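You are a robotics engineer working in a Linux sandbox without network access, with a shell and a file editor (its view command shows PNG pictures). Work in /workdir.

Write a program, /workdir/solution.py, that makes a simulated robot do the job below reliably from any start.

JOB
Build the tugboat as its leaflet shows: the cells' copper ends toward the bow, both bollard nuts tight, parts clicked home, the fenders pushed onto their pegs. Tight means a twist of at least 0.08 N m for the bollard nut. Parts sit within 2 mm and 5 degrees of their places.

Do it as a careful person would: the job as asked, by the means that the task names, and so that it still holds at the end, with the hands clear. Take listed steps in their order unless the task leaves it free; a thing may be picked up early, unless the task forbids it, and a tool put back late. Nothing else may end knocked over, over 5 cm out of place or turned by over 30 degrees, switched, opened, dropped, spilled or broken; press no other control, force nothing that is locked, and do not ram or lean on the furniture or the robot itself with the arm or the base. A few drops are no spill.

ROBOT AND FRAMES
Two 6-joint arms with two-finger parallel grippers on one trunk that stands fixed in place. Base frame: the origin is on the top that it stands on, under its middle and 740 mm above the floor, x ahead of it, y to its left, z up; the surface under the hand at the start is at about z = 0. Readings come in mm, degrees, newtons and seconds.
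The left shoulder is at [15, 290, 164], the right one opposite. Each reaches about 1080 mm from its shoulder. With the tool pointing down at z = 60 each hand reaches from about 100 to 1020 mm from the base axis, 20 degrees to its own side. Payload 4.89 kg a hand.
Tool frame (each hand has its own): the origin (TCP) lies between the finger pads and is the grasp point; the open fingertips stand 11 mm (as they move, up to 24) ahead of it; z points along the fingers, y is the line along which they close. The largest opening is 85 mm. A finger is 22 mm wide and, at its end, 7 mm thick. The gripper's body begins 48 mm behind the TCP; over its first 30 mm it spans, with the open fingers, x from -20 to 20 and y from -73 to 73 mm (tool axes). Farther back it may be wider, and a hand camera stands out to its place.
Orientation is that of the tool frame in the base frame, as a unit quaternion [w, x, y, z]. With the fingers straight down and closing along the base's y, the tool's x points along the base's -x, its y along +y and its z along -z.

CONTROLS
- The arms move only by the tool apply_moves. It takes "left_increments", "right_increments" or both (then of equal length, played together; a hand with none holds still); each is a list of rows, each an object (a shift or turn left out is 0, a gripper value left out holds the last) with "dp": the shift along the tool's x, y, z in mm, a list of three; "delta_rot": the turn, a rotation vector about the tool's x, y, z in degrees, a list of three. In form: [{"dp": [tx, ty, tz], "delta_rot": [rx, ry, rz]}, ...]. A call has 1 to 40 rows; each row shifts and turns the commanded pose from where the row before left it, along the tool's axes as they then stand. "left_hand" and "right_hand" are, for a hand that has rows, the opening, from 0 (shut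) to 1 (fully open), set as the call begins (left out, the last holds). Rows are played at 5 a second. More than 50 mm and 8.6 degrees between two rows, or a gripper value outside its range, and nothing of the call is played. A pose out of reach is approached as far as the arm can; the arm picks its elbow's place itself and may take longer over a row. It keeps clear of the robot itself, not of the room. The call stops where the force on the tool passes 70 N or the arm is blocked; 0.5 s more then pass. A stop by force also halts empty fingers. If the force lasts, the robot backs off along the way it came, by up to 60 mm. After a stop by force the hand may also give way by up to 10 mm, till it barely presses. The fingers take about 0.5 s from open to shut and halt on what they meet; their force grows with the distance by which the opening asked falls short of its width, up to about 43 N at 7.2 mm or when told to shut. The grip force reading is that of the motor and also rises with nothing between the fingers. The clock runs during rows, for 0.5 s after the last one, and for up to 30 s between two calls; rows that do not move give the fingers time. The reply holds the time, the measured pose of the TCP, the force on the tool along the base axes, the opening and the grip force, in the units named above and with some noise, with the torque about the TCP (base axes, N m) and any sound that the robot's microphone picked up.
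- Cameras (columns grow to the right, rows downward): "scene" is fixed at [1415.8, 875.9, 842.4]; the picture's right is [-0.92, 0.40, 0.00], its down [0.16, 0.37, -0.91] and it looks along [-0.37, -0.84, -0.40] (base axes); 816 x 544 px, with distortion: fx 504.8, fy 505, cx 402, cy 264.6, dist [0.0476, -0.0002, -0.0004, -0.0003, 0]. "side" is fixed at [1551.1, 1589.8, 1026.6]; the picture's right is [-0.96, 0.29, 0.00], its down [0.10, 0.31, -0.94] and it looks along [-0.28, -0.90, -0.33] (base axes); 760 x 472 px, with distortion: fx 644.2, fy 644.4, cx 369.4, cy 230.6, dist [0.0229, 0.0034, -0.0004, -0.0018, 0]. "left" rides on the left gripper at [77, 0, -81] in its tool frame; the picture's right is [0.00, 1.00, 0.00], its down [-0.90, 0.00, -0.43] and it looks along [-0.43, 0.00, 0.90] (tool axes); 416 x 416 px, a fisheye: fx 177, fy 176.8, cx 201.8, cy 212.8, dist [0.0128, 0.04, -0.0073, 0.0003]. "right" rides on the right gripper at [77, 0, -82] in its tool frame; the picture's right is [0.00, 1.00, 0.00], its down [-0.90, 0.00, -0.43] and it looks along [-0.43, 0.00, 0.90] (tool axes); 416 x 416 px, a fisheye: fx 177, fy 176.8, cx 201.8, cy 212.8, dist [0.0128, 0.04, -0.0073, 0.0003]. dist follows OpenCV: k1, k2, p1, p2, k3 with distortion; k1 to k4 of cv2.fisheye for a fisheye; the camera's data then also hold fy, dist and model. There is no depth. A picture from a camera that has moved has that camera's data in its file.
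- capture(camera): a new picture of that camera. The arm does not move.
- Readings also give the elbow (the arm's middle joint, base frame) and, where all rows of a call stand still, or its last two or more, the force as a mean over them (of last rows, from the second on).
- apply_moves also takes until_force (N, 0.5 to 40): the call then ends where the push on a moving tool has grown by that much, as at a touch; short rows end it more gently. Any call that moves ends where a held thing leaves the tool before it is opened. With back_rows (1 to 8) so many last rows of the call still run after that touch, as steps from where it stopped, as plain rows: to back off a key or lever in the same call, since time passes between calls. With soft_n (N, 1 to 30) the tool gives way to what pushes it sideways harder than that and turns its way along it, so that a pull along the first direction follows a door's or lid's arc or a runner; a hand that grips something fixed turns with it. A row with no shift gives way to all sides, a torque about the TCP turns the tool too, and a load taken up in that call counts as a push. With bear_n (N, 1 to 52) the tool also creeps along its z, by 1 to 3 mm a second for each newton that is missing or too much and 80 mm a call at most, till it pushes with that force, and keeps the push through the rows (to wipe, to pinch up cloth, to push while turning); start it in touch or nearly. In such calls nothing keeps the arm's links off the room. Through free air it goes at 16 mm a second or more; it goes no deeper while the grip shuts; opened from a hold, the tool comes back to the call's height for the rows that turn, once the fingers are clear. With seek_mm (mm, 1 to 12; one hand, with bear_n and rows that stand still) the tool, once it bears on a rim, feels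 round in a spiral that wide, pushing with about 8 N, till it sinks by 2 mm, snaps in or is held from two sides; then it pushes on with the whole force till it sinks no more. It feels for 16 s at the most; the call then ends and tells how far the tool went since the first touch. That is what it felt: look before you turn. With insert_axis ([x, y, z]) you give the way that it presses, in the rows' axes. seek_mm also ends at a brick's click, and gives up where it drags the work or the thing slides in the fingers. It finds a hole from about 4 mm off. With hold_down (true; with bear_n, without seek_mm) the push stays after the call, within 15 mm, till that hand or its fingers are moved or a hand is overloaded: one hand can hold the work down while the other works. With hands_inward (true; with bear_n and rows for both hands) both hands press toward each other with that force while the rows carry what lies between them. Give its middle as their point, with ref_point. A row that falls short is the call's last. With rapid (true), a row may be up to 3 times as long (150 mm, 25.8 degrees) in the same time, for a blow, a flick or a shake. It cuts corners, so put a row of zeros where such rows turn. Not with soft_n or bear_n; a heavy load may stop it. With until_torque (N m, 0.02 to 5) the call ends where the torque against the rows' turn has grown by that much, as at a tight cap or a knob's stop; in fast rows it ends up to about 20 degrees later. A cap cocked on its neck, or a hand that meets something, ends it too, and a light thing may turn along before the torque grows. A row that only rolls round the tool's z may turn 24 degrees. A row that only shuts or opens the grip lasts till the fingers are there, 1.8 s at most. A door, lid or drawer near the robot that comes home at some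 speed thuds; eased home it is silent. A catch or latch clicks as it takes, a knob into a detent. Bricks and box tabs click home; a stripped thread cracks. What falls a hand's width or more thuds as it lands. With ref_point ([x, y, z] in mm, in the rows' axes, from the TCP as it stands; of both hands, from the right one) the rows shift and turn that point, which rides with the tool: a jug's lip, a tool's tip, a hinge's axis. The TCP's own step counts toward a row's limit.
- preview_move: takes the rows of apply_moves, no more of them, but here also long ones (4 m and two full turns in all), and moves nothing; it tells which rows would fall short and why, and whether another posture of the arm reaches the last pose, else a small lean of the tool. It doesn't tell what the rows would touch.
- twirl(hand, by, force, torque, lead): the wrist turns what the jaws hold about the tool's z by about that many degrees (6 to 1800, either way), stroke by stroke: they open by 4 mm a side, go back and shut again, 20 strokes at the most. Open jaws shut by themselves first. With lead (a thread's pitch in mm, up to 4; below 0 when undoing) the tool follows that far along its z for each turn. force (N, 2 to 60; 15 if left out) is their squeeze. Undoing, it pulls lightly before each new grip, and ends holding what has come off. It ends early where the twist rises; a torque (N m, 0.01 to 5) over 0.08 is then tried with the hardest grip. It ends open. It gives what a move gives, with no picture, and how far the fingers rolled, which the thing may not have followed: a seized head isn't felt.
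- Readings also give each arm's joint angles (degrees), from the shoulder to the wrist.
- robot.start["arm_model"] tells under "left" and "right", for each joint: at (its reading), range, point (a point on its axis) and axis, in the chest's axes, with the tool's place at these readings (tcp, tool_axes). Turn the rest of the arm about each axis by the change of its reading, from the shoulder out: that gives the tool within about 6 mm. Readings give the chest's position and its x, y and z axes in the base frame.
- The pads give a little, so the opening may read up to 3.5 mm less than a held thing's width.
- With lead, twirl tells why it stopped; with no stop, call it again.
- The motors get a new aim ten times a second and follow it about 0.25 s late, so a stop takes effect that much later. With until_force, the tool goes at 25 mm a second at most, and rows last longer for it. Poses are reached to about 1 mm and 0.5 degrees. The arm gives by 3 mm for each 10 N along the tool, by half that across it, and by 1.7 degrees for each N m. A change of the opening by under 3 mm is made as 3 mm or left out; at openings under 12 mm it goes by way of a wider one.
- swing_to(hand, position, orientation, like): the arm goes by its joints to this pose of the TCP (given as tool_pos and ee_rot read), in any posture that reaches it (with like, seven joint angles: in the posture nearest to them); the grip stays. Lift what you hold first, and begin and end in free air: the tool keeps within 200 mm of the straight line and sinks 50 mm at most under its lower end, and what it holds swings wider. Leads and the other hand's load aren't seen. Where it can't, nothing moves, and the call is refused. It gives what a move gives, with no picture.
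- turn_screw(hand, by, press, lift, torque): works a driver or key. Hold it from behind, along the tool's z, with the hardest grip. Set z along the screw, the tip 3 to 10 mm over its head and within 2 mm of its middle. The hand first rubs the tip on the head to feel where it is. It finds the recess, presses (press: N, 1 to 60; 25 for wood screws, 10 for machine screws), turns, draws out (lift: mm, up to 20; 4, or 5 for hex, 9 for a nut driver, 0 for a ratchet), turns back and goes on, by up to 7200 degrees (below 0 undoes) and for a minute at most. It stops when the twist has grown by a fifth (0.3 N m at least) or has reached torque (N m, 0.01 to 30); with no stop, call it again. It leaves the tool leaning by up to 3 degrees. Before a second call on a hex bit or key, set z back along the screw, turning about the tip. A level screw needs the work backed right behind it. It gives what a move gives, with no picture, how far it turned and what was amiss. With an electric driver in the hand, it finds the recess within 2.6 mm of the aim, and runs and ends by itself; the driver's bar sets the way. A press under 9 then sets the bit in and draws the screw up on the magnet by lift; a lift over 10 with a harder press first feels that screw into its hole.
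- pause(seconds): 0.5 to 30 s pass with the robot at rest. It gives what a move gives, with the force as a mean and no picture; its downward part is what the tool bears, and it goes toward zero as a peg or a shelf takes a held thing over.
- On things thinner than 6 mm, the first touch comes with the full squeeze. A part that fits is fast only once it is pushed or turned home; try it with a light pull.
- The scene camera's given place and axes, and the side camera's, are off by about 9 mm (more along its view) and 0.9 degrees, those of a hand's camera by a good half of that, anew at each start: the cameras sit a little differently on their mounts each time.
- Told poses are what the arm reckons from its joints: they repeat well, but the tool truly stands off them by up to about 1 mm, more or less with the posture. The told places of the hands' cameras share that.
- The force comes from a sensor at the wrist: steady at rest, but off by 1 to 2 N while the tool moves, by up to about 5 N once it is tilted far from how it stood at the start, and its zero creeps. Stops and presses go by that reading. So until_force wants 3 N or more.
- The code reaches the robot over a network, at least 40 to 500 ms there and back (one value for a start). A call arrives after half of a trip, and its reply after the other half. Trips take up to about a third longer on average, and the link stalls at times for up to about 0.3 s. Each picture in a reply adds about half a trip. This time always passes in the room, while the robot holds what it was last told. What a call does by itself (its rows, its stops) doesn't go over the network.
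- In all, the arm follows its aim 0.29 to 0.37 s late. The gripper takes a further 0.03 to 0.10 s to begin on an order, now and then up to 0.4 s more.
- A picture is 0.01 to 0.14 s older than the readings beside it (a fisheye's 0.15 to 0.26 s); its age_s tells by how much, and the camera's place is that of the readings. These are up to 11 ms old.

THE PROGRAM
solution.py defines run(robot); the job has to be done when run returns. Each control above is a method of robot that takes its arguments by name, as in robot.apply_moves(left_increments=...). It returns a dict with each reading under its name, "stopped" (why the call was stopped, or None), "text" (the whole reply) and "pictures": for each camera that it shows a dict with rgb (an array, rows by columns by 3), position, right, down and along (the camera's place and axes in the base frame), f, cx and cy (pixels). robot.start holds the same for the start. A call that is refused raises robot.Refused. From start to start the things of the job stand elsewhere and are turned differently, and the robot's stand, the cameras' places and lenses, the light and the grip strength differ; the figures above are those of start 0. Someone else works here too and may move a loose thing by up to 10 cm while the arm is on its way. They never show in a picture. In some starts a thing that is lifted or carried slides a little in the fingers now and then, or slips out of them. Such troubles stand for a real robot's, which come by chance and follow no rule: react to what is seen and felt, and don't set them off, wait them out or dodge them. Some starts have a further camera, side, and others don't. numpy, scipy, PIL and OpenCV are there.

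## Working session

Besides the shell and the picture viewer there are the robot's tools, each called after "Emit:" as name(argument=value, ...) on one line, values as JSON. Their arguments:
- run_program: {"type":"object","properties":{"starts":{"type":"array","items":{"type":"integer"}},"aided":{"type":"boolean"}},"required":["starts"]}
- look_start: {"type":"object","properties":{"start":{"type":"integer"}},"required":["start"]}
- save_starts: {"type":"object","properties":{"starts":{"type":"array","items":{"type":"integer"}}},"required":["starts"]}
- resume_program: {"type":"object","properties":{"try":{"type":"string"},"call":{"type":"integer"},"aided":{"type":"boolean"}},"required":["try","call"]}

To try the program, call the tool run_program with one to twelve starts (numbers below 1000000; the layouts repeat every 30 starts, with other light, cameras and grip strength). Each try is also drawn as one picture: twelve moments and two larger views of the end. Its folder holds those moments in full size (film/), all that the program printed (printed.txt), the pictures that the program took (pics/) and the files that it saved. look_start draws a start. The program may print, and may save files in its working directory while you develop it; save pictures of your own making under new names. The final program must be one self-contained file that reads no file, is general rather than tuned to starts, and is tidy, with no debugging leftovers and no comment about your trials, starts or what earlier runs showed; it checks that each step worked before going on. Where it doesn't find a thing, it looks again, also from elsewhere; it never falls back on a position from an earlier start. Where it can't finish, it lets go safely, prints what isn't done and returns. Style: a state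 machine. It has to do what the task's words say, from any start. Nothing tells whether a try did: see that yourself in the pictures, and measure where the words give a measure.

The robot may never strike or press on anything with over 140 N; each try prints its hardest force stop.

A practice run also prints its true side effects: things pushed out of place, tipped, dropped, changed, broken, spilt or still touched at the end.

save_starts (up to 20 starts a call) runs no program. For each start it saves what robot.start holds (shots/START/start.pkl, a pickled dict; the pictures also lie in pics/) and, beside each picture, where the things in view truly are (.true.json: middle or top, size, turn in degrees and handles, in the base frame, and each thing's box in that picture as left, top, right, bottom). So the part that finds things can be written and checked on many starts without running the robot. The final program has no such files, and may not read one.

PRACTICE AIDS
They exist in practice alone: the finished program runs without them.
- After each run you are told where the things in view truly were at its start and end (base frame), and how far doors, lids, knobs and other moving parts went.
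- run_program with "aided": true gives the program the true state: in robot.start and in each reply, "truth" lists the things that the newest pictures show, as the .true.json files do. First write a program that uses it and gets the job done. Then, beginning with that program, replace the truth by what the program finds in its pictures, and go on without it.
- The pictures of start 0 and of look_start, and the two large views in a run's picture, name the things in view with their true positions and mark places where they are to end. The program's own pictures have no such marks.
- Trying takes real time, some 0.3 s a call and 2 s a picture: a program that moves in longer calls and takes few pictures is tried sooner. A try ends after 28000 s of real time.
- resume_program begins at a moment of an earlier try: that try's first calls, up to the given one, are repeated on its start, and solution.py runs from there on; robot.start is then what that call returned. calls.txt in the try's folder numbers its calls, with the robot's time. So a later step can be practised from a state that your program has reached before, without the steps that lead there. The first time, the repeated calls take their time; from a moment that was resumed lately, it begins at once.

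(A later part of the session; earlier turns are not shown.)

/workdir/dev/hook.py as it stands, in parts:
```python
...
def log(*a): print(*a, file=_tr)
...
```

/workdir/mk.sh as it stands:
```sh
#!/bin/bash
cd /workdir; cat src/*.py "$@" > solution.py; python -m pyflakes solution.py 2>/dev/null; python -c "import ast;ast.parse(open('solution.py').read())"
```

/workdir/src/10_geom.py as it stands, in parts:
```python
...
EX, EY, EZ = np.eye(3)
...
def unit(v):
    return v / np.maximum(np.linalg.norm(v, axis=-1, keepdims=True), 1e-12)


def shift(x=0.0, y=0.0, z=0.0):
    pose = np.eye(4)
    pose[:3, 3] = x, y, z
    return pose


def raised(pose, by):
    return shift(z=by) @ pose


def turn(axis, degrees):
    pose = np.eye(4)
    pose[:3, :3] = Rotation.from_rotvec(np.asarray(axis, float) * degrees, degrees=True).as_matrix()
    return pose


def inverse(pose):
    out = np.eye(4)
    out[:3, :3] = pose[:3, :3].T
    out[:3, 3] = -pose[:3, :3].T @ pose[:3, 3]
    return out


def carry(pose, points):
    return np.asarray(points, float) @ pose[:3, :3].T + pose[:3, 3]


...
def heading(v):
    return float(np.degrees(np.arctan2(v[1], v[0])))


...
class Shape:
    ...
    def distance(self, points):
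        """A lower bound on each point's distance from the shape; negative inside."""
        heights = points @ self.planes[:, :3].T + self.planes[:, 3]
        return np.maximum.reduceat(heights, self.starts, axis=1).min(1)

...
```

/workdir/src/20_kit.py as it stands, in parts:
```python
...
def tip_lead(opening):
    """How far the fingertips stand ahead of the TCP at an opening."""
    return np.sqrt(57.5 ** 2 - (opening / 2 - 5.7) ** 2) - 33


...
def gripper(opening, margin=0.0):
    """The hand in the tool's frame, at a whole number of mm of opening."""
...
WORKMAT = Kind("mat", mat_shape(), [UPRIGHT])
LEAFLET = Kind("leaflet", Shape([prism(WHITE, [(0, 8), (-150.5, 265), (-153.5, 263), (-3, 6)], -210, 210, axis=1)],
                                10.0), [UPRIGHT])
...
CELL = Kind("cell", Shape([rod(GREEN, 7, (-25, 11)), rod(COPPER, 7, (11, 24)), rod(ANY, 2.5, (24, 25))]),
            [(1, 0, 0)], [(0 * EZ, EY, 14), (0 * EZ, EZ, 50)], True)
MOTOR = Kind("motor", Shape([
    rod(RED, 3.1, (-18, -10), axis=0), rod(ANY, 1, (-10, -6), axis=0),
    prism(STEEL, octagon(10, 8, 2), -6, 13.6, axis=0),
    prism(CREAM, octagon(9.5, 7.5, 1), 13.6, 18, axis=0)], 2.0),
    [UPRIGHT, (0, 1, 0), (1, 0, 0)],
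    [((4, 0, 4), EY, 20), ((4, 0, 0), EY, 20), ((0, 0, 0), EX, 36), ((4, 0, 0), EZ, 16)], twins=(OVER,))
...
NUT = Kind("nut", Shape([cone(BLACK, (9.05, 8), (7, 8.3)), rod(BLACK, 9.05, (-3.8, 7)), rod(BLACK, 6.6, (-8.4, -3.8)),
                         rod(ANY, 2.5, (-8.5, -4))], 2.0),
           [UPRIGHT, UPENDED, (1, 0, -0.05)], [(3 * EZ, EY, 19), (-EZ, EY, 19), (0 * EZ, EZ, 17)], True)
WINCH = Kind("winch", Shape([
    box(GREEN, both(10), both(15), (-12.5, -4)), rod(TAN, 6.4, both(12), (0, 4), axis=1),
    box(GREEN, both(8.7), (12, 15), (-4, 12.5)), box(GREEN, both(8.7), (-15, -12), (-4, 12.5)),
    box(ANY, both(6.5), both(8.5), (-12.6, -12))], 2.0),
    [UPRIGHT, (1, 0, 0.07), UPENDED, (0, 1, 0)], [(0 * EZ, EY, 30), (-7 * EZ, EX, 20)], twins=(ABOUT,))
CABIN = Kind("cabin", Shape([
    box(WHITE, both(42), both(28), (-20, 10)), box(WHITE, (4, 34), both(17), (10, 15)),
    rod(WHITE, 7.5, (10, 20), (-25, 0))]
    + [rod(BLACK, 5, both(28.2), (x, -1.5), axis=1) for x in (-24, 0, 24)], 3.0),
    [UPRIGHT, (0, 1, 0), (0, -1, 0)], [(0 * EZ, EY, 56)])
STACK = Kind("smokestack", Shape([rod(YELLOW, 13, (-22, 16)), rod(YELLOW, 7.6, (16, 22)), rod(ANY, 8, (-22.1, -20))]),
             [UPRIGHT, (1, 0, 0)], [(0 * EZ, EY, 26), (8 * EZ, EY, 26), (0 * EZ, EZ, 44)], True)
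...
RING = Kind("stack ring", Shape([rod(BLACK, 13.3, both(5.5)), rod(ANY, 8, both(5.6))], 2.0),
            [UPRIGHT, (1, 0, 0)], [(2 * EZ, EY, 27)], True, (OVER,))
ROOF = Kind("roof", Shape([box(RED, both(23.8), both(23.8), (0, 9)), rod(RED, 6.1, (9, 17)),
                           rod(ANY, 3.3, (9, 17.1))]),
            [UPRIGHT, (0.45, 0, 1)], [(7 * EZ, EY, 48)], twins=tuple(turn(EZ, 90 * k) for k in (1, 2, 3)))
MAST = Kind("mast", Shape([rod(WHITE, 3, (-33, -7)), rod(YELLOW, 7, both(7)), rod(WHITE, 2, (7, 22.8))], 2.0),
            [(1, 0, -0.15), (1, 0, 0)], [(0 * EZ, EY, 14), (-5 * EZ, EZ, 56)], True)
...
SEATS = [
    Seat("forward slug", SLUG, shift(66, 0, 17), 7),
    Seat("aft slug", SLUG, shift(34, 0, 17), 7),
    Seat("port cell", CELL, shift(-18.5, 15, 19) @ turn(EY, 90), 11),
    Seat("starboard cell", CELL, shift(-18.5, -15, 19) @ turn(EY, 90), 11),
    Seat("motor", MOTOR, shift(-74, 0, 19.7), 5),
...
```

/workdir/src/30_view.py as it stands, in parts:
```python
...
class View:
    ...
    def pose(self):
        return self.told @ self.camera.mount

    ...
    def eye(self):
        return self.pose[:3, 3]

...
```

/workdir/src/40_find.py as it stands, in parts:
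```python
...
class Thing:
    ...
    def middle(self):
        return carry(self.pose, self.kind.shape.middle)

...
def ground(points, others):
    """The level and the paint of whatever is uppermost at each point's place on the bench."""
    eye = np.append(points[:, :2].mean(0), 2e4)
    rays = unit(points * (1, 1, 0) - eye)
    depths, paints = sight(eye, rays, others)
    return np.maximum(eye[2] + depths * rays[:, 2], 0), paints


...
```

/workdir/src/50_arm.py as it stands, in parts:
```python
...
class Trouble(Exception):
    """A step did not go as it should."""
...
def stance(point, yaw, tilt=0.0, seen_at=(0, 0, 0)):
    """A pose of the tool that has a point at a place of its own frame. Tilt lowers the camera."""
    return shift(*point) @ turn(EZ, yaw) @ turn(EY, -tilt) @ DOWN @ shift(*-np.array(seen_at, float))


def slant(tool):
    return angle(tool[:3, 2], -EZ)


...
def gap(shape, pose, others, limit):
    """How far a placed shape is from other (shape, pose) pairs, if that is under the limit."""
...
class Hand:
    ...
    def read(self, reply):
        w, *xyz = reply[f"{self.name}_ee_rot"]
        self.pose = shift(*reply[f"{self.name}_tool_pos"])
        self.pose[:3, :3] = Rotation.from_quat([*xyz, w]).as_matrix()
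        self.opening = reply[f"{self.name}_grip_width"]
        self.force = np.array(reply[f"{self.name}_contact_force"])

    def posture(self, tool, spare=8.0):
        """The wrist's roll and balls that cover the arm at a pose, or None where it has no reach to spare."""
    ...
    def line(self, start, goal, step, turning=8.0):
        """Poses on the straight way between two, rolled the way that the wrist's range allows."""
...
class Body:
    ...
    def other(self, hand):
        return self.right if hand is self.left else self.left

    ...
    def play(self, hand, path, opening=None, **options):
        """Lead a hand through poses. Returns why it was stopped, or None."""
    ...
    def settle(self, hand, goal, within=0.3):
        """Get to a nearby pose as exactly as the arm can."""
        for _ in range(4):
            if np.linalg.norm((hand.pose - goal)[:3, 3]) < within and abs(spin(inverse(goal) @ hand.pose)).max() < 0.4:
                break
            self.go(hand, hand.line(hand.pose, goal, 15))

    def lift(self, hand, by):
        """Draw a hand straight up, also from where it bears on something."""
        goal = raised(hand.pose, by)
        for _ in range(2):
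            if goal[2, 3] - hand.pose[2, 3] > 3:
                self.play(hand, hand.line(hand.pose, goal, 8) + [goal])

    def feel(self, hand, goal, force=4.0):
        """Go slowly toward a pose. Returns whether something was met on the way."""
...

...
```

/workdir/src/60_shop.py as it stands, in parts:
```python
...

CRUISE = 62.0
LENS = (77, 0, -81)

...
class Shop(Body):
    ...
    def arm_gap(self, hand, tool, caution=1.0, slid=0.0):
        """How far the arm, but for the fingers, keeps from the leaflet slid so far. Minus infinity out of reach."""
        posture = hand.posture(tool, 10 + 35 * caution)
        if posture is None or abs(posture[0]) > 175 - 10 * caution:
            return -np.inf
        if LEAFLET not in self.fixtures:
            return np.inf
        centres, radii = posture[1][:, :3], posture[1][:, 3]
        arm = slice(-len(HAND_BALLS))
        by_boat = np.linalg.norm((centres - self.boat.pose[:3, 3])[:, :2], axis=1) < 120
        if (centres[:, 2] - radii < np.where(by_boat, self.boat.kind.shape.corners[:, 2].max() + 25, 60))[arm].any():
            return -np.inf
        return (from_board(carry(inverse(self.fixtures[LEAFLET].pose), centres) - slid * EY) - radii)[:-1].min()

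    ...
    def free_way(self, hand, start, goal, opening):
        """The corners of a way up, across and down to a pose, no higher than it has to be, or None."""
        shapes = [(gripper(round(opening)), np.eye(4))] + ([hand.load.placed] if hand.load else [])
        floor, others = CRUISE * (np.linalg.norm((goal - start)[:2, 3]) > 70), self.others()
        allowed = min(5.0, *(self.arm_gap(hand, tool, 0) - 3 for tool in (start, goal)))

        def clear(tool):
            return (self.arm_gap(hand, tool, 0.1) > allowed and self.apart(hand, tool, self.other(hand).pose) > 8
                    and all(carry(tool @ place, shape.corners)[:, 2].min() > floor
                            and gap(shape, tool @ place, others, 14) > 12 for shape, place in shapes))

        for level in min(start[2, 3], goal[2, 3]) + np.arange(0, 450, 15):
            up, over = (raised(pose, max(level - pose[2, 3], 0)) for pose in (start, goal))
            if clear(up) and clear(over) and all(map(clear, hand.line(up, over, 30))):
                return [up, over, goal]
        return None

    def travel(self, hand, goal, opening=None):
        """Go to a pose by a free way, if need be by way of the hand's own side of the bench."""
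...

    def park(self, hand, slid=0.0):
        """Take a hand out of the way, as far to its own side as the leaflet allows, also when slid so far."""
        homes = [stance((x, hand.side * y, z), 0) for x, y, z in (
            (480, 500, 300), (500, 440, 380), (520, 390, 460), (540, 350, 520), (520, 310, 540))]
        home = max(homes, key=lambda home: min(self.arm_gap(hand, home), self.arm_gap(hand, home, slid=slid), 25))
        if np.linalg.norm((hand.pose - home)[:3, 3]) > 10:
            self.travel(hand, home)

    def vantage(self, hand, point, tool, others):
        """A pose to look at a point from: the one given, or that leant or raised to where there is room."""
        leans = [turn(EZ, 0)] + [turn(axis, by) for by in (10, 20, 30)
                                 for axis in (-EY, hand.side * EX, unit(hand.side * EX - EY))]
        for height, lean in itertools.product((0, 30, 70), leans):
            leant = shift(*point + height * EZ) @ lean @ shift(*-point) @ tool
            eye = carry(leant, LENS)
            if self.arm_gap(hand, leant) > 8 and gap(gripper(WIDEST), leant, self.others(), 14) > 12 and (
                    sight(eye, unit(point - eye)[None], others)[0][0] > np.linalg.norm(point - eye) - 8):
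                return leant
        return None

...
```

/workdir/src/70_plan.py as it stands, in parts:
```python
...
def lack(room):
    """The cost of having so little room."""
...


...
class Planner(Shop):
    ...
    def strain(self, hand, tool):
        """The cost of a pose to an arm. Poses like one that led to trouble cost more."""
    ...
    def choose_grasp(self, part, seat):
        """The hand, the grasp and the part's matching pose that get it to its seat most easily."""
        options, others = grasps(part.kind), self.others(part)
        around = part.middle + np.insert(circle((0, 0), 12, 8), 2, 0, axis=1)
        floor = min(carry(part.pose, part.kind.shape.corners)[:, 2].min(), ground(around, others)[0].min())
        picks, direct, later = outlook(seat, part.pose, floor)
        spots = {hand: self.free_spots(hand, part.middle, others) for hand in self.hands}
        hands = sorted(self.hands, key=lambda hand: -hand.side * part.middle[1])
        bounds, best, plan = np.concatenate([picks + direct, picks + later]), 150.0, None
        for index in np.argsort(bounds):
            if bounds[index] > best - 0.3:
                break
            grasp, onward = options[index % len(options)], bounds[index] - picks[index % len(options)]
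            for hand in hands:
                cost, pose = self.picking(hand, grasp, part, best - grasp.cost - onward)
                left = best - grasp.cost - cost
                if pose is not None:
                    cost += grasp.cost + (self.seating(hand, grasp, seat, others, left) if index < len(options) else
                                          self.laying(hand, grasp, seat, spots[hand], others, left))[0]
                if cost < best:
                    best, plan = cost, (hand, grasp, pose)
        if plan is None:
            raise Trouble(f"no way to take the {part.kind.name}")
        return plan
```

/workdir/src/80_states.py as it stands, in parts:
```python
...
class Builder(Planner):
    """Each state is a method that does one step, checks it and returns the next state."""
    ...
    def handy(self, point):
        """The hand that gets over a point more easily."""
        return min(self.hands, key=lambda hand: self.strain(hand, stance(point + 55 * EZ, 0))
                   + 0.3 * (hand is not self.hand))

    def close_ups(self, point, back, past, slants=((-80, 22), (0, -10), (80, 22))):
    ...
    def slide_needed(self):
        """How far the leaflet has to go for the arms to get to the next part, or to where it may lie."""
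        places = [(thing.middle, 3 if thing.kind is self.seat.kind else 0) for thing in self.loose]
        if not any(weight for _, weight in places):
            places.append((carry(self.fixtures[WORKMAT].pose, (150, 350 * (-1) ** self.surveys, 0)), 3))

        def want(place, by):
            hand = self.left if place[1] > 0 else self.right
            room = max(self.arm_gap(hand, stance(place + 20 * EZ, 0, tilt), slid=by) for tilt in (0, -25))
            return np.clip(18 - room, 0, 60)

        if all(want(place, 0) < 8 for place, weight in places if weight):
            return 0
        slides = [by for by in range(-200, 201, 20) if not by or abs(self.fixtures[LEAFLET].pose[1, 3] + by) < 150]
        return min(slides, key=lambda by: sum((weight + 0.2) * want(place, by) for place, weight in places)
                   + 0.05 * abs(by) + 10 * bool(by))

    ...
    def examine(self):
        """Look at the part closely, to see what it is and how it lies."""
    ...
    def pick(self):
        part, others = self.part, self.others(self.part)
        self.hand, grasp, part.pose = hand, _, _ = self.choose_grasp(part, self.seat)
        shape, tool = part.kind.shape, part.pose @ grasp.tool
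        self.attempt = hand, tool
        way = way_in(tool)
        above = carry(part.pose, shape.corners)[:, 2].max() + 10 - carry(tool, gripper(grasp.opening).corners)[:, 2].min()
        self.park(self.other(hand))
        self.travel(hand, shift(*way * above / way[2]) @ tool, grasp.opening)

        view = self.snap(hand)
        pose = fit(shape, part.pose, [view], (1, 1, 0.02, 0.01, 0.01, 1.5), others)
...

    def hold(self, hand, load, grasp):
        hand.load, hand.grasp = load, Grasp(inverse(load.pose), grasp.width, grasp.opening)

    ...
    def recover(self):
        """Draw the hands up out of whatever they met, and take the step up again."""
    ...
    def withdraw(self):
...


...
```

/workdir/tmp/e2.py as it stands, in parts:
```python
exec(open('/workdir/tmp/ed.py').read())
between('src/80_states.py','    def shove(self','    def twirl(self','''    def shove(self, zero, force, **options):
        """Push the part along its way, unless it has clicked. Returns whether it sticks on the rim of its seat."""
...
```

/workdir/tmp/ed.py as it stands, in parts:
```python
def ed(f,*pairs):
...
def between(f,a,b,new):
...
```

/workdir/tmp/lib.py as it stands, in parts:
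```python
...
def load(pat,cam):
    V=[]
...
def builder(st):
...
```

View /workdir/start0/pics/000_scene.png

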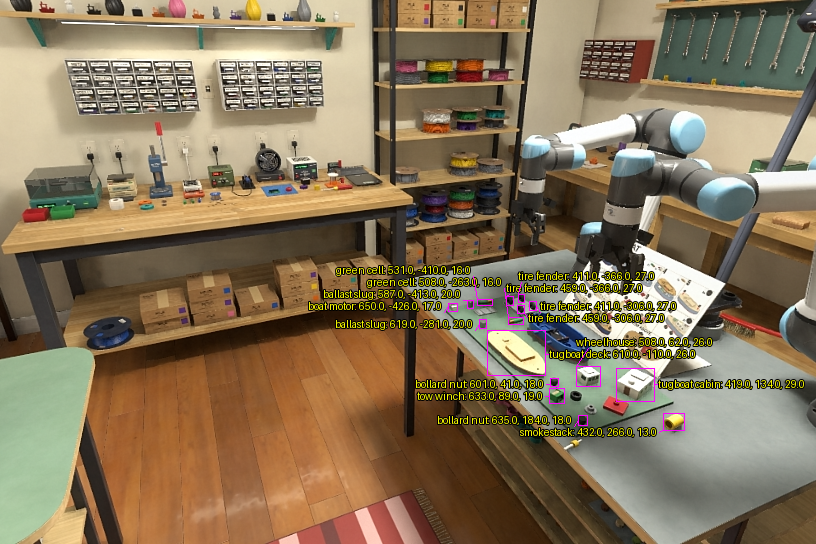

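```bash
cd /workdir; cat tmp/ed.py; cat > tmp/e1.py <<'E'
exec(open('tmp/ed.py').read())
ed('src/60_shop.py',
'''        if posture is None or abs(posture[0]) > 175 - 10 * caution:
''','''        if posture is None or abs(posture[0]) > 175 - 10 * caution or hand.side * tool[1, 3] < -FARTHEST_ACROSS:
''',
'''CRUISE = 62.0
''','''CRUISE, FARTHEST_ACROSS = 62.0, 270.0
''',
'''        """The corners of a way up, across and down to a pose, no higher than it has to be, or None."""
        shapes = [(gripper(round(opening)), np.eye(4))] + ([hand.load.placed] if hand.load else [])
        floor, others = CRUISE * (np.linalg.norm((goal - start)[:2, 3]) > 70), self.others()
''','''        """The corners of a way up, across and down to a pose, or None. A part is carried as low as can be."""
        shapes = [(gripper(round(opening)), np.eye(4))] + ([hand.load.placed] if hand.load else [])
        floor, others = CRUISE * (np.linalg.norm((goal - start)[:2, 3]) > 70 and not hand.load), self.others()
''',
'''    def park(self, hand, slid=0.0):
        """Take a hand out of the way, as far to its own side as the leaflet allows, also when slid so far."""
        homes = [stance((x, hand.side * y, z), 0) for x, y, z in (
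            (480, 500, 300), (500, 440, 380), (520, 390, 460), (540, 350, 520), (520, 310, 540))]
        home = max(homes, key=lambda home: min(self.arm_gap(hand, home), self.arm_gap(hand, home, slid=slid), 25))
        if np.linalg.norm((hand.pose - home)[:3, 3]) > 10:
''','''    def home(self, hand, slid=0.0):
        """The arm's room and the pose as far to its own side as the leaflet allows, also when slid so far."""
        homes = [stance((x, hand.side * y, z), 0) for x, y, z in (
            (480, 500, 300), (500, 440, 380), (520, 390, 460), (540, 350, 520), (520, 310, 540))]
        rooms = [min(self.arm_gap(hand, home), self.arm_gap(hand, home, slid=slid), 25) for home in homes]
        return max(rooms), homes[np.argmax(rooms)]

    def park(self, hand, slid=0.0):
        _, home = self.home(hand, slid)
        if np.linalg.norm((hand.pose - home)[:3, 3]) > 10:
''',
'''self.arm_gap(hand, leant) > 8 and''','''self.arm_gap(hand, leant) > 10 and''')
ed('src/70_plan.py',
'''        """The hand, the grasp and the part's matching pose that get it to its seat most easily."""''',
'''        """The hand, the grasp and the part's matching pose that get it to its seat most easily, or None."""''',
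'''        if plan is None:
            raise Trouble(f"no way to take the {part.kind.name}")
        return plan
''','''        return plan

    def way_out(self, part):
        """The level direction away from what stands closest to a part, or else toward the mat's middle."""
        shape, ticks = part.kind.shape, np.linspace(-1, 1, 31) * (part.kind.shape.radius + 25)
        points = part.middle + list(itertools.product(ticks, ticks, [0.0]))
        walls = points[ground(points, self.others(part))[0] > carry(part.pose, shape.corners)[:, 2].min() + 3]
        weights = (3 + np.maximum(shape.distance(carry(inverse(part.pose), walls)), 0)) ** -3.0
        inward = unit(self.fixtures[WORKMAT].pose[:3, 3] - part.middle)
        return unit((weights @ unit(part.middle - walls) + 1e-3 * inward) * (1, 1, 0))

    def dragging(self, part):
        """The hand, the pose of its shut fingers on a part's top, and the shift that draws the part clear."""
        corners, way, others = carry(part.pose, part.kind.shape.corners), self.way_out(part), self.others(part)
        top = corners[corners[:, 2] > corners[:, 2].max() - 0.7].mean(0)
        best, plan = np.inf, None
        for hand, roll, tilt, back in itertools.product(self.hands, (0, 90, 180, 270), (0, -15, 15), (4, 0, -3)):
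            tool = stance(top - back * way, heading(way) + roll, tilt, (0, 0, tip_lead(0)))
            stroke = 2 * (back + (4 if roll % 180 else 7))
            cost = self.strain(hand, tool) + 0.2 * (abs(tilt) - stroke)
            if cost < best:
                cost += lack(gap(gripper(0), tool, others, 3))
            if cost < best:
                best, plan = cost, (hand, tool, stroke * way)
        if plan is None:
            raise Trouble(f"no way to take the {part.kind.name}")
        return plan
''')
ed('src/80_states.py',
'''        return min(self.hands, key=lambda hand: self.strain(hand, stance(point + 55 * EZ, 0))
                   + 0.3 * (hand is not self.hand))
''','''        return min(self.hands, key=lambda hand: (self.strain(hand, stance(point + 55 * EZ, 0))
                                                 + 0.3 * (hand is not self.hand), -hand.side * point[1]))
''',
'''        slides = [by for by in range(-200, 201, 20) if not by or abs(self.fixtures[LEAFLET].pose[1, 3] + by) < 150]
''','''        slides = [0] + [by for by in range(-200, 201, 10) if abs(self.fixtures[LEAFLET].pose[1, 3] + by) < 150
                        and abs(by) > 10 and self.home(self.left if by > 0 else self.right, by)[0] > 10]
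''',
'''        self.hand, grasp, part.pose = hand, _, _ = self.choose_grasp(part, self.seat)
''','''        plan = self.choose_grasp(part, self.seat)
        if plan is None:
            return self.make_room if self.slide_needed() else self.drag
        self.hand, grasp, part.pose = hand, _, _ = plan
''',
'''    def hold(self, hand, load, grasp):
''','''    def drag(self):
        """Draw a part that is hemmed in a little way clear, with shut fingers on its top."""
        self.hand, tool, stroke = hand, _, _ = self.dragging(self.part)
        self.setbacks, self.attempt = self.setbacks + 1, (hand, tool)
        self.park(self.other(hand))
        self.travel(hand, raised(tool, 12), 0)
        self.settle(hand, raised(tool, 6), 0.6)
        if self.feel(hand, raised(tool, -3), 3):
            path = hand.line(hand.pose, shift(*stroke) @ hand.pose, 2)
            self.play(hand, path + path[-1:] * 2, bear_n=5)
            self.part.pose = shift(*0.6 * stroke) @ self.part.pose
        self.lift(hand, 30)
        return self.examine

    def hold(self, hand, load, grasp):
''')
E
python tmp/e1.py; export OMP_NUM_THREADS=1 OPENBLAS_NUM_THREADS=1; cat > tmp/t10.py <<'E'
exec(open('tmp/lib.py').read())
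for f in ('runs/022_start33/c0716_14.st','runs/021_start6/c0988_14.st'):
    p=builder(f);part=[t for t in p.loose if t.kind is MAST][0];seat=p.seat
    print(part.middle,part.pose[:3,2],carry(inverse(p.fixtures[LEAFLET].pose),part.middle))
    for k in range(4):
        t=time.time();pl=p.choose_grasp(part,seat);print('plan',pl and (pl[0].name,pl[1].width,slant(pl[2]@pl[1].tool)),time.time()-t,p.slide_needed())
        if pl: break
        h,T,s=p.dragging(part);print(h.name,T[:3,3],slant(T),heading(-T[:2,0]),s,p.way_out(part))
        part.pose=shift(*s/2)@part.pose
p=builder('runs/022_start45/c0723_10.st');print(p.fixtures[LEAFLET].pose[:2,3],p.slide_needed())
E
timeout 500 python tmp/t10.py; grep -B3 -A8 "met something" runs/022_start34/trace.txt | cut -c1-170
```

```text
def ed(f,*pairs):
    f='/workdir/'+f;s=open(f).read()
    for a,b in zip(pairs[::2],pairs[1::2]):
        assert s.count(a)==1,(f,s.count(a),a)
        s=s.replace(a,b)
    open(f,'w').write(s)
def between(f,a,b,new):
    f='/workdir/'+f;s=open(f).read();assert s.count(a)==1,(a,s.count(a));i=s.index(a);j=s.index(b,i+1) if b else len(s)
    open(f,'w').write(s[:i]+new+s[j:])
[454.64 321.05   7.08] [ 0.98 -0.19 -0.  ] [182.73 361.52   7.08]
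plan None 4.253846645355225 0
left [461.6  316.59  38.02] 0.0 119.1453685215055 [-10.71  19.21   0.  ] [-0.49  0.87  0.  ]
plan ('left', 56, 0.00045468797464651725) 1.1282365322113037 0
[323.96   6.93   7.29] [ 0.03 -0.99  0.15] [7.89 8.19 7.29]
plan None 5.045750141143799 0
right [327.04  -2.96  39.95] 0.0 -158.864550992929 [7.46 2.88 0.  ] [0.93 0.36 0.  ]
plan None 5.13199520111084 0
right [327.97  -2.6   39.95] 0.0 -166.36672686093 [13.61  3.3   0.  ] [0.97 0.24 0.  ]
plan ('left', 14, 14.888026584816302) 4.868408918380737 0
[261.17 -20.82] 20
== 14 mast call 813 t1835
  examine>pick v201 cpu2 mast [688.4  97.5   9.3] up [-0.97, -0.18, -0.18]
    feel6 l at [694.3 105.8  34.2] F[-0.4 -1.   0.5] w19.6 row 5 (left hand): TOUCH 
  pick TROUBLE Trouble('the fingers met something over the mast') t1865 v204
  recover>choose v205 cpu0 
== 14 mast call 827 t1867
  examine>pick v205 cpu2 mast [688.2  97.3   9.3] up [-0.98, -0.11, -0.18]
    feel6 l at [694.1 105.8  34.3] F[-1.1 -0.7  0.9] w20.3 row 5 (left hand): TOUCH 
  pick TROUBLE Trouble('the fingers met something over the mast') t1891 v208
  recover>choose v209 cpu0 
== 14 mast call 839 t1893
  examine>pick v209 cpu2 mast [688.3  97.3   9.2] up [-0.97, -0.14, -0.18]
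    feel6 l at [686.5 101.8  25. ] F[ 0.5 -2.  -0.3] w68.4  
    grip 0 -> w56.0 at [686.9 102.8  26.4] F[ 0.1 -2.2 -0.1]
  pick>route v212 cpu6 l tilt 10 yaw 144 load [ 4.   0.1 17.6] ry [ 69. -69.  69.]
    feel3.5 l at [612.3  89.4  33.7] F[-0.4 -1.6  0.7] w56.0 row 6 (left hand): TOUCH 
  lay_down>examine v214 cpu3 
```

```bash
cd /workdir; cat dev/e7.py dev/plan.txt; cat > dev/e8.py <<'E'

def run(robot):
    b = Builder(robot); st = b.wake
    while st != b.choose: st = st()
    for kind in (MAST, CELL, STACK, NUT, WINCH, RING, MOTOR):
        c = [t for t in b.loose if t.kind is kind]
        if not c: continue
        b.todo = [s for s in SEATS if s.kind is kind][:1] + [s for s in SEATS if s.kind is not kind]
        b.part = c[0]
        try:
            b.examine()
            for k in range(2 if kind is MAST else 1):
                m = b.part.middle; log('DRAG', kind.name, b.dragging(b.part)[2], b.part.pose[:3, 2])
                b.drag(); b.examine(); log('   moved', b.part.middle - m, b.part.pose[:3, 2])
        except Trouble as e:
            b.recover()
    b.withdraw()
E
./mk.sh dev/hook.py dev/e8.py
```

```text
_S = int(os.getcwd().split('start')[-1])
_PLAN = eval(open('/workdir/dev/plan.txt').read())
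_order = _PLAN.get(_S, _PLAN.get('*'))
if _order:
    _all = list(SEATS); SEATS[:] = [_all[i] for i in _order] + [s for i, s in enumerate(_all) if i not in _order]
    _ch = Builder.choose
    def choose(self): return None if self.done == len(_order) else _ch(self)
    Builder.choose = choose
MOST_SETBACKS = _PLAN.get('most', MOST_SETBACKS)
{'*': None}
```

Emit:
run_program(starts=[33,34], aided=true)

```text
start 33: the program ran to its end; ended at 532 s after 244 calls; force stops 1, the hardest at 70 N; side effects: none; picture: runs/023_start33/film.png
truly, at the start (base frame, mm): ballast slug middle [577.0, -316.0, 20.0], turned 99.0 degrees; ballast slug middle [659.0, -167.0, 20.0], turned -178.0 degrees; tugboat deck middle [610.0, -10.0, 26.0], turned 90.0 degrees; tire fender middle [459.0, -266.0, 27.0], turned 90.0 degrees; tire fender middle [459.0, -206.0, 27.0], turned 90.0 degrees; tire fender middle [411.0, -266.0, 27.0], turned 90.0 degrees; tire fender middle [411.0, -206.0, 27.0], turned 90.0 degrees; boat motor middle [510.0, -321.0, 17.0], turned -139.0 degrees; green cell middle [381.0, -328.0, 16.0], turned 174.0 degrees; green cell middle [518.0, -219.0, 16.0], turned -62.0 degrees; bollard nut middle [589.0, 300.0, 18.0], turned 162.0 degrees; bollard nut middle [672.0, 231.0, 18.0], turned 122.0 degrees; tugboat cabin middle [402.0, 190.0, 29.0], turned 71.0 degrees; tow winch middle [656.0, 341.0, 13.0], turned 93.0 degrees; wheelhouse middle [584.0, 155.0, 26.0], turned 180.0 degrees; smokestack middle [657.0, 145.0, 22.0], turned -95.0 degrees
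truly, at the end (base frame, mm): ballast slug middle [577.0, -316.0, 20.0], turned 99.0 degrees; ballast slug middle [659.0, -167.0, 20.0], turned -178.0 degrees; tugboat deck middle [610.0, -10.0, 26.0], turned 90.0 degrees; tire fender middle [459.0, -266.0, 27.0], turned 90.0 degrees; tire fender middle [459.0, -206.0, 27.0], turned 90.0 degrees; tire fender middle [411.0, -266.0, 27.0], turned 90.0 degrees; tire fender middle [411.0, -206.0, 27.0], turned 90.0 degrees; boat motor middle [510.0, -320.0, 17.0], turned -140.0 degrees; green cell middle [382.0, -320.0, 16.0], turned 174.0 degrees; green cell middle [518.0, -219.0, 16.0], turned -62.0 degrees; bollard nut middle [589.0, 300.0, 18.0], turned 162.0 degrees; bollard nut middle [672.0, 231.0, 18.0], turned 122.0 degrees; tugboat cabin middle [402.0, 190.0, 29.0], turned 71.0 degrees; tow winch middle [655.0, 341.0, 13.0], turned 93.0 degrees; wheelhouse middle [584.0, 155.0, 26.0], turned 180.0 degrees; smokestack middle [656.0, 130.0, 22.0], turned -95.0 degrees

start 34: the program ran to its end; ended at 428 s after 215 calls; force stops 0; side effects: none; picture: runs/023_start34/film.png
truly, at the start (base frame, mm): ballast slug middle [534.0, -405.0, 20.0], turned -154.0 degrees; ballast slug middle [628.0, -336.0, 20.0], turned -172.0 degrees; tugboat deck middle [610.0, -110.0, 26.0], turned 90.0 degrees; tire fender middle [459.0, -366.0, 27.0], turned 90.0 degrees; tire fender middle [459.0, -306.0, 27.0], turned 90.0 degrees; tire fender middle [411.0, -366.0, 27.0], turned 90.0 degrees; tire fender middle [411.0, -306.0, 27.0], turned 90.0 degrees; boat motor middle [526.0, -263.0, 17.0], turned 34.0 degrees; green cell middle [616.0, -422.0, 16.0], turned 48.0 degrees; green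 cell middle [505.0, -325.0, 16.0], turned 62.0 degrees; bollard nut middle [630.0, 114.0, 18.0], turned -102.0 degrees; bollard nut middle [561.0, 105.0, 18.0], turned 135.0 degrees; tugboat cabin middle [386.0, 167.0, 29.0], turned -13.0 degrees; tow winch middle [670.0, 182.0, 19.0], turned -62.0 degrees; wheelhouse middle [508.0, 62.0, 26.0], turned 90.0 degrees; smokestack middle [473.0, 113.0, 22.0], turned -44.0 degrees
truly, at the end (base frame, mm): ballast slug middle [534.0, -405.0, 20.0], turned -154.0 degrees; ballast slug middle [628.0, -336.0, 20.0], turned -172.0 degrees; tugboat deck middle [610.0, -110.0, 26.0], turned 90.0 degrees; tire fender middle [459.0, -366.0, 27.0], turned 90.0 degrees; tire fender middle [459.0, -306.0, 27.0], turned 90.0 degrees; tire fender middle [411.0, -366.0, 27.0], turned 90.0 degrees; tire fender middle [411.0, -306.0, 27.0], turned 90.0 degrees; boat motor middle [527.0, -261.0, 17.0], turned 33.0 degrees; green cell middle [616.0, -422.0, 16.0], turned 48.0 degrees; green cell middle [505.0, -325.0, 16.0], turned 62.0 degrees; bollard nut middle [630.0, 114.0, 18.0], turned -102.0 degrees; bollard nut middle [560.0, 105.0, 18.0], turned 134.0 degrees; tugboat cabin middle [386.0, 167.0, 29.0], turned -13.0 degrees; tow winch middle [670.0, 182.0, 19.0], turned -62.0 degrees; wheelhouse middle [508.0, 62.0, 26.0], turned 90.0 degrees; smokestack middle [466.0, 118.0, 22.0], turned 136.0 degrees
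```

```bash
cd /workdir; for s in 33 34; do echo "## $s"; grep -v "^==" runs/023_start$s/trace.txt | tail -n +5 | cut -c1-190; done
```

```text
## 33
  examine>pick v36 cpu2 mast [454.6 321.2   7.9] up [-0.96, -0.28, 0.01]
DRAG mast [-10.9  19.1   0. ] [ 1.  -0.2  0. ]
    feel3 l at [462.  317.1  37.5] F[-0.2 -0.5  0.5] w0.0 row 3 (left hand): TOUCH 
  drag>examine v39 cpu0 
  examine>pick v39 cpu2 mast [450.2 330.2   7.1] up [-1.0, -0.0, -0.0]
   moved [-4.4  9.  -0.8] [ 1.  -0.2 -0. ]
DRAG mast [-5.8 21.2  0. ] [ 1.  -0.2 -0. ]
    feel3 l at [456.4 325.3  37.6] F[-0.2 -0.3  0.4] w0.0 row 3 (left hand): TOUCH 
    go l at [452.1 343.5  37.9] F[-0.1  0.  -0.4] w0.0 row 13 (left hand): the force on the tool passed its limit at 70 N (the readings are from after the stop); the commanded pose is now th
  drag>examine v42 cpu0 
  examine>pick v42 cpu2 mast [447.7 341.6   7.1] up [-1.0, -0.0, 0.0]
   moved [-2.5 11.4  0. ] [ 1.  -0.1  0. ]
  examine>pick v45 cpu3 cell [ 380.5 -327.8   16. ] up [-1.0, 0.04, 0.03] dtrue [ 0.5 -0.2 -0. ] tilt 11
DRAG cell [ 8.  20.5 -0. ] [-1.   0.1  0. ]
    feel3 r at [ 360.4 -329.6   47. ] F[-0.3  0.6  1.1] w0.0 row 3 (right hand): TOUCH 
  drag>examine v48 cpu0 
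  examine>pick v48 cpu3 cell [ 381.5 -319.5   15.9] up [-1.0, 0.05, 0.02] dtrue [ 0.5 -0.5  0.1] tilt 56
   moved [ 1.   8.3 -0.1] [-1.   0.1  0. ]
  examine>pick v51 cpu3 smokestack [657.  146.1  22.2] up [-1.0, 0.1, 0.0] dtrue [ 0.  -1.1 -0.2] tilt 90
DRAG smokestack [-14.3 -16.7  -0. ] [-1.   0.1  0. ]
    feel3 l at [662.2 147.4  58.4] F[ 0.1 -0.7  0.2] w0.0 row 3 (left hand): TOUCH 
  drag>examine v54 cpu0 
  examine>pick v54 cpu2 smokestack [656.1 130.8  22. ] up [-1.0, 0.03, 0.01] dtrue [-0.1 -0.8 -0. ] tilt 90
   moved [ -0.9 -15.3  -0.2] [-1.   0.1  0. ]
  examine>pick v57 cpu5 nut [672.1 231.8  17.2] up [0.01, -0.01, 1.0] dtrue [-0.1 -0.8  0.8] tilt 0
DRAG nut [-11.8 -18.6  -0. ] [-0.  0.  1.]
    feel3 l at [674.4 235.2  49.8] F[ 0.3 -0.1  0.8] w0.0 row 3 (left hand): TOUCH 
  drag>examine v60 cpu0 
  examine>pick v60 cpu4 nut [672.3 231.9  17.2] up [0.02, 0.02, 1.0] dtrue [-0.3 -0.9  0.8] tilt 0
   moved [ 0.3  0.2 -0.1] [-0. -0.  1.]
  examine>pick v63 cpu5 winch [655.5 342.1  12.6] up [0.0, -0.0, 1.0] dtrue [ 0.5 -1.1  0.4] tilt 0
DRAG winch [ 6.3 21.1 -0. ] [-0. -0.  1.]
    feel3 l at [654.9 338.3  47.2] F[-0.4 -0.3  2. ] w0.0  
  drag>examine v66 cpu0 
  examine>pick v66 cpu4 winch [655.6 342.2  12.6] up [0.0, -0.0, 1.0] dtrue [-0.6 -1.2  0.4] tilt 0
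   moved [0.1 0.1 0. ] [-0. -0.  1.]
  examine>pick v69 cpu3 stack ring [531.1 300.8  15. ] up [-0.01, 0.0, 1.0]
DRAG stack ring [ -0.8 -22.   -0. ] [ 0. -0.  1.]
    feel3 l at [530.5 304.4  44.8] F[-0.1  0.2  0.9] w0.0 row 3 (left hand): TOUCH 
  drag>examine v72 cpu0 
  examine>pick v72 cpu3 stack ring [530.3 298.7  14.6] up [-0.0, 0.0, 1.0]
   moved [-0.8 -2.  -0.3] [ 0. -0.  1.]
  examine>pick v75 cpu5 motor [ 510.3 -320.9   17. ] up [-0.03, -0.02, 1.0] dtrue [-0.3 -0.1  0. ] tilt 0
DRAG motor [-1.1 22.  -0. ] [-0. -0.  1.]
    feel3 r at [ 508.  -323.9   48.8] F[ 0.3 -0.3  1. ] w0.0 row 3 (right hand): TOUCH 
  drag>examine v78 cpu0 
  examine>pick v78 cpu5 motor [ 509.6 -319.9   16.5] up [-0.01, 0.01, 1.0] dtrue [ 0.4 -0.1  0.5] tilt 0
   moved [-0.7  1.  -0.4] [-0. -0.  1.]
  withdraw>None v81 cpu0 
## 34
  examine>pick v33 cpu2 mast [685.9  97.5   9.5] up [-0.98, -0.03, -0.21]
DRAG mast [18.  12.7 -0. ] [ 0.7  0.7 -0.2]
    feel3 l at [663.8  76.8  39.7] F[ 0.2 -1.1  0.5] w0.0  
  drag>examine v36 cpu0 
  examine>pick v36 cpu2 mast [686.2  96.9   9.8] up [-0.97, -0.09, -0.2]
   moved [ 0.3 -0.6  0.3] [ 0.7  0.7 -0.2]
DRAG mast [17.9 12.7 -0. ] [ 0.7  0.7 -0.2]
    feel3 l at [663.5  75.   39.3] F[-0.2 -0.7  2. ] w0.0  
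  drag>examine v39 cpu0 
  examine>pick v39 cpu2 mast [687.9  95.1   9.2] up [-0.97, -0.16, -0.19]
   moved [ 1.6 -1.8 -0.6] [ 0.8  0.6 -0.2]
  examine>pick v42 cpu3 cell [ 505.3 -325.6   16.1] up [-1.0, -0.0, 0.0] dtrue [-0.3  0.6 -0.1] tilt 11
  recover>choose v45 cpu0 
  examine>pick v45 cpu3 smokestack [473.8 111.8  22.2] up [-1.0, 0.0, -0.0] dtrue [-0.8  1.2 -0.2] tilt 90
DRAG smokestack [-20.9  -6.8  -0. ] [ 0.7  0.7 -0. ]
    feel3 l at [475.4 110.   58.8] F[ 0.7 -0.9  1. ] w0.0 row 3 (left hand): TOUCH 
  drag>examine v48 cpu0 
  examine>pick v48 cpu3 smokestack [466.1 117.2  22.2] up [-1.0, 0.0, -0.0] dtrue [-0.1  0.8 -0.2] tilt 90
   moved [-7.6  5.4  0. ] [ 0.7  0.7 -0. ]
  examine>pick v51 cpu4 nut [561.5 104.3  17.4] up [-0.0, -0.0, 1.0] dtrue [-0.5  0.7  0.6] tilt 0
DRAG nut [ 18.  -12.6  -0. ] [ 0. -0.  1.]
    feel3 l at [558.7 106.2  50.3] F[ 0.  -0.5  0.6] w0.0 row 3 (left hand): TOUCH 
  drag>examine v54 cpu0 
  examine>pick v54 cpu4 nut [560.8 104.5  17.4] up [-0.0, 0.0, 1.0] dtrue [-0.8  0.5  0.6] tilt 0
   moved [-0.7  0.2 -0. ] [0. 0. 1.]
  examine>pick v57 cpu5 winch [670.7 181.1  18.8] up [-1.0, 0.0, -0.05] dtrue [-0.7  0.9  0.2] tilt 94
DRAG winch [-10.1 -19.6  -0. ] [ 0.5 -0.9 -0.1]
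    feel3 l at [669.2 190.9  53.8] F[-0.6 -0.6  0.8] w0.0 row 3 (left hand): TOUCH 
  drag>examine v60 cpu0 
  examine>pick v60 cpu5 winch [670.3 179.9  19.1] up [-1.0, -0.01, -0.01] dtrue [-0.3  1.1 -0.1] tilt 94
   moved [-0.4 -1.3  0.2] [ 0.5 -0.9 -0. ]
  examine>pick v63 cpu3 stack ring [589.4 217.3  11.5] up [0.04, -0.45, 0.89]
DRAG stack ring [-0.1 22.  -0. ] [-0.   0.5  0.9]
    feel3 l at [589.4 204.7  46.9] F[ 0.2 -0.9  1.1] w0.0 row 3 (left hand): TOUCH 
  drag>examine v66 cpu0 
  examine>pick v66 cpu3 stack ring [589.5 230.9   5.7] up [0.0, 0.0, 1.0]
   moved [ 0.1 13.5 -5.8] [ 0. -0.  1.]
  examine>pick v69 cpu4 motor [ 526.7 -264.2   17. ] up [-0.0, 0.0, 1.0] dtrue [-0.7  1.2 -0. ] tilt 0
DRAG motor [ 2.1 21.9 -0. ] [0. 0. 1.]
    feel3 l at [ 534.8 -262.9   49. ] F[ 0.2 -1.2  0.6] w0.0 row 3 (left hand): TOUCH 
  drag>examine v71 cpu0 
  examine>pick v71 cpu5 motor [ 527.1 -261.8   17. ] up [0.0, 0.0, 1.0] dtrue [-0.1  0.8  0. ] tilt 0
   moved [ 0.4  2.3 -0. ] [ 0. -0.  1.]
  withdraw>None v74 cpu0 
```

```bash
cd /workdir; cat > tmp/e1.py <<'E'
exec(open('tmp/ed.py').read())
between('src/70_plan.py','    def dragging(self, part):',None,'''    def nudging(self, part):
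        """The hand, the pose and the stroke with which shut fingers get a part clear of what hems it in.

        They push it from behind or, where there is no room for that, roll it by its top.
        """
        shape, others, out = part.kind.shape, self.others(part), heading(self.way_out(part))
        top = np.append(part.middle[:2], ground(part.middle[None], [part.placed])[0])
        best, plan = np.inf, None
        for swerve in (0, -40, 40, -80, 80):
            frame = shift(*top) @ turn(EZ, out + swerve)
            if gap(shape, shift(*12 * frame[:3, 0] + 2 * EZ) @ part.pose, others, 2) < 0 and swerve:
                continue
            x, y, z = carry(inverse(frame) @ part.pose, shape.cloud).T
            tries = [(0, roll, x[(abs(y) < 13) & (z > -sink - 1)].min() - half, sink, 22)
                     for roll, half in ((0, 13), (90, 10), (180, 13), (270, 10)) for sink in (6, 3.5)]
            tries += [(12, roll, -back, 0, 14 + 2 * back) for roll in (0, 180) for back in (4, 0, -3) if not swerve]
            for hand, tilt, (cost, roll, start, sink, stroke) in itertools.product(self.hands, (0, -15, 15), tries):
                tool = frame @ stance((start, 0, -sink), roll, tilt, (0, 0, tip_lead(0)))
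                cost += 0.05 * abs(swerve) + 0.2 * (abs(tilt) - stroke) - sink + self.strain(hand, tool)
                for share in (0, 1):
                    if cost < best:
                        cost += lack(gap(gripper(0), shift(*share * stroke * frame[:3, 0]) @ tool, others, 3))
                if cost < best:
                    best, plan = cost, (hand, tool, stroke * frame[:3, 0])
        if plan is None:
            raise Trouble(f"no way to take the {part.kind.name}")
        return plan
''')
between('src/80_states.py','    def drag(self):','    def hold(self','''    def clear_part(self):
        """Nudge a part that is hemmed in out to where the fingers have room."""
        self.hand, tool, stroke = hand, _, _ = self.nudging(self.part)
        self.setbacks, self.attempt = self.setbacks + 1, (hand, tool)
        self.park(self.other(hand))
        self.travel(hand, raised(tool, 18), 0)
        self.settle(hand, raised(tool, 10), 0.6)
        self.feel(hand, raised(tool, -1), 3)
        self.play(hand, hand.line(hand.pose, shift(*stroke) @ hand.pose, 2), until_force=12)
        self.part.pose = shift(*0.7 * stroke) @ self.part.pose
        self.lift(hand, 30)
        return self.examine

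''')
ed('src/80_states.py','else self.drag','else self.clear_part')
ed('dev/e8.py','b.dragging(b.part)[2]','[(h.name, T[:3, 3] - b.part.middle, s) for h, T, s in [b.nudging(b.part)]]','b.drag()','b.clear_part()','(MAST, CELL, STACK, NUT, WINCH, RING, MOTOR)','(MAST, CELL, STACK, NUT, CABIN, ROOF)')
E
python tmp/e1.py; export OMP_NUM_THREADS=1 OPENBLAS_NUM_THREADS=1; sed -i 's/p.dragging/p.nudging/; s/shift(\*s\/2)/shift(*s*.5)/' tmp/t10.py; timeout 500 python tmp/t10.py; ./mk.sh dev/hook.py dev/e8.py
```

```text
[454.64 321.05   7.08] [ 0.98 -0.19 -0.  ] [182.73 361.52   7.08]
plan None 4.5858845710754395 0
left [451.53 304.8   34.88] 0.0 -10.854631478494499 [ 4.14 21.61  0.  ] [-0.49  0.87  0.  ]
plan ('left', 56, 0.00045468797464651725) 1.2049720287322998 0
[323.96   6.93   7.29] [ 0.03 -0.99  0.15] [7.89 8.19 7.29]
plan None 5.393634796142578 0
left [326.75   8.01  38.67] 0.0 -158.864550992929 [7.46 2.88 0.  ] [0.93 0.36 0.  ]
plan None 5.551374435424805 0
right [336.34 -29.04  31.84] 14.999999999999996 -176.36672686092996 [-1.39 21.96  0.  ] [0.97 0.24 0.  ]
plan None 5.501221179962158 0
right [335.61 -18.07  31.84] 14.999999999999996 -176.42678837331817 [-1.37 21.96  0.  ] [0.97 0.23 0.  ]
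plan None 5.622247219085693 0
right [333.35  -7.35  34.34] 14.999999999999996 -178.81519002502216 [-0.45 22.    0.  ] [0.98 0.19 0.  ]
[261.17 -20.82] 20
```

```bash
cd /workdir; sed -i 's/cost += 0.05 \* abs(swerve)/cost += 0.3 * abs(swerve)/' src/70_plan.py; export OMP_NUM_THREADS=1 OPENBLAS_NUM_THREADS=1; timeout 500 python tmp/t10.py; ./mk.sh dev/hook.py dev/e8.py
```

```text
[454.64 321.05   7.08] [ 0.98 -0.19 -0.  ] [182.73 361.52   7.08]
plan None 4.497612237930298 0
left [465.74 301.14  34.88] 0.0 -150.8546314784945 [-10.71  19.21   0.  ] [-0.49  0.87  0.  ]
plan ('left', 56, 0.00045468797464651725) 1.2128331661224365 0
[323.96   6.93   7.29] [ 0.03 -0.99  0.15] [7.89 8.19 7.29]
plan None 5.317529916763306 0
left [326.75   8.01  38.67] 0.0 -158.864550992929 [7.46 2.88 0.  ] [0.93 0.36 0.  ]
plan None 5.487205505371094 0
left [327.69   8.37  38.67] 0.0 -166.36672686092996 [13.61  3.3   0.  ] [0.97 0.24 0.  ]
plan ('left', 14, 14.888026584816302) 5.179303884506226 0
[261.17 -20.82] 20
```

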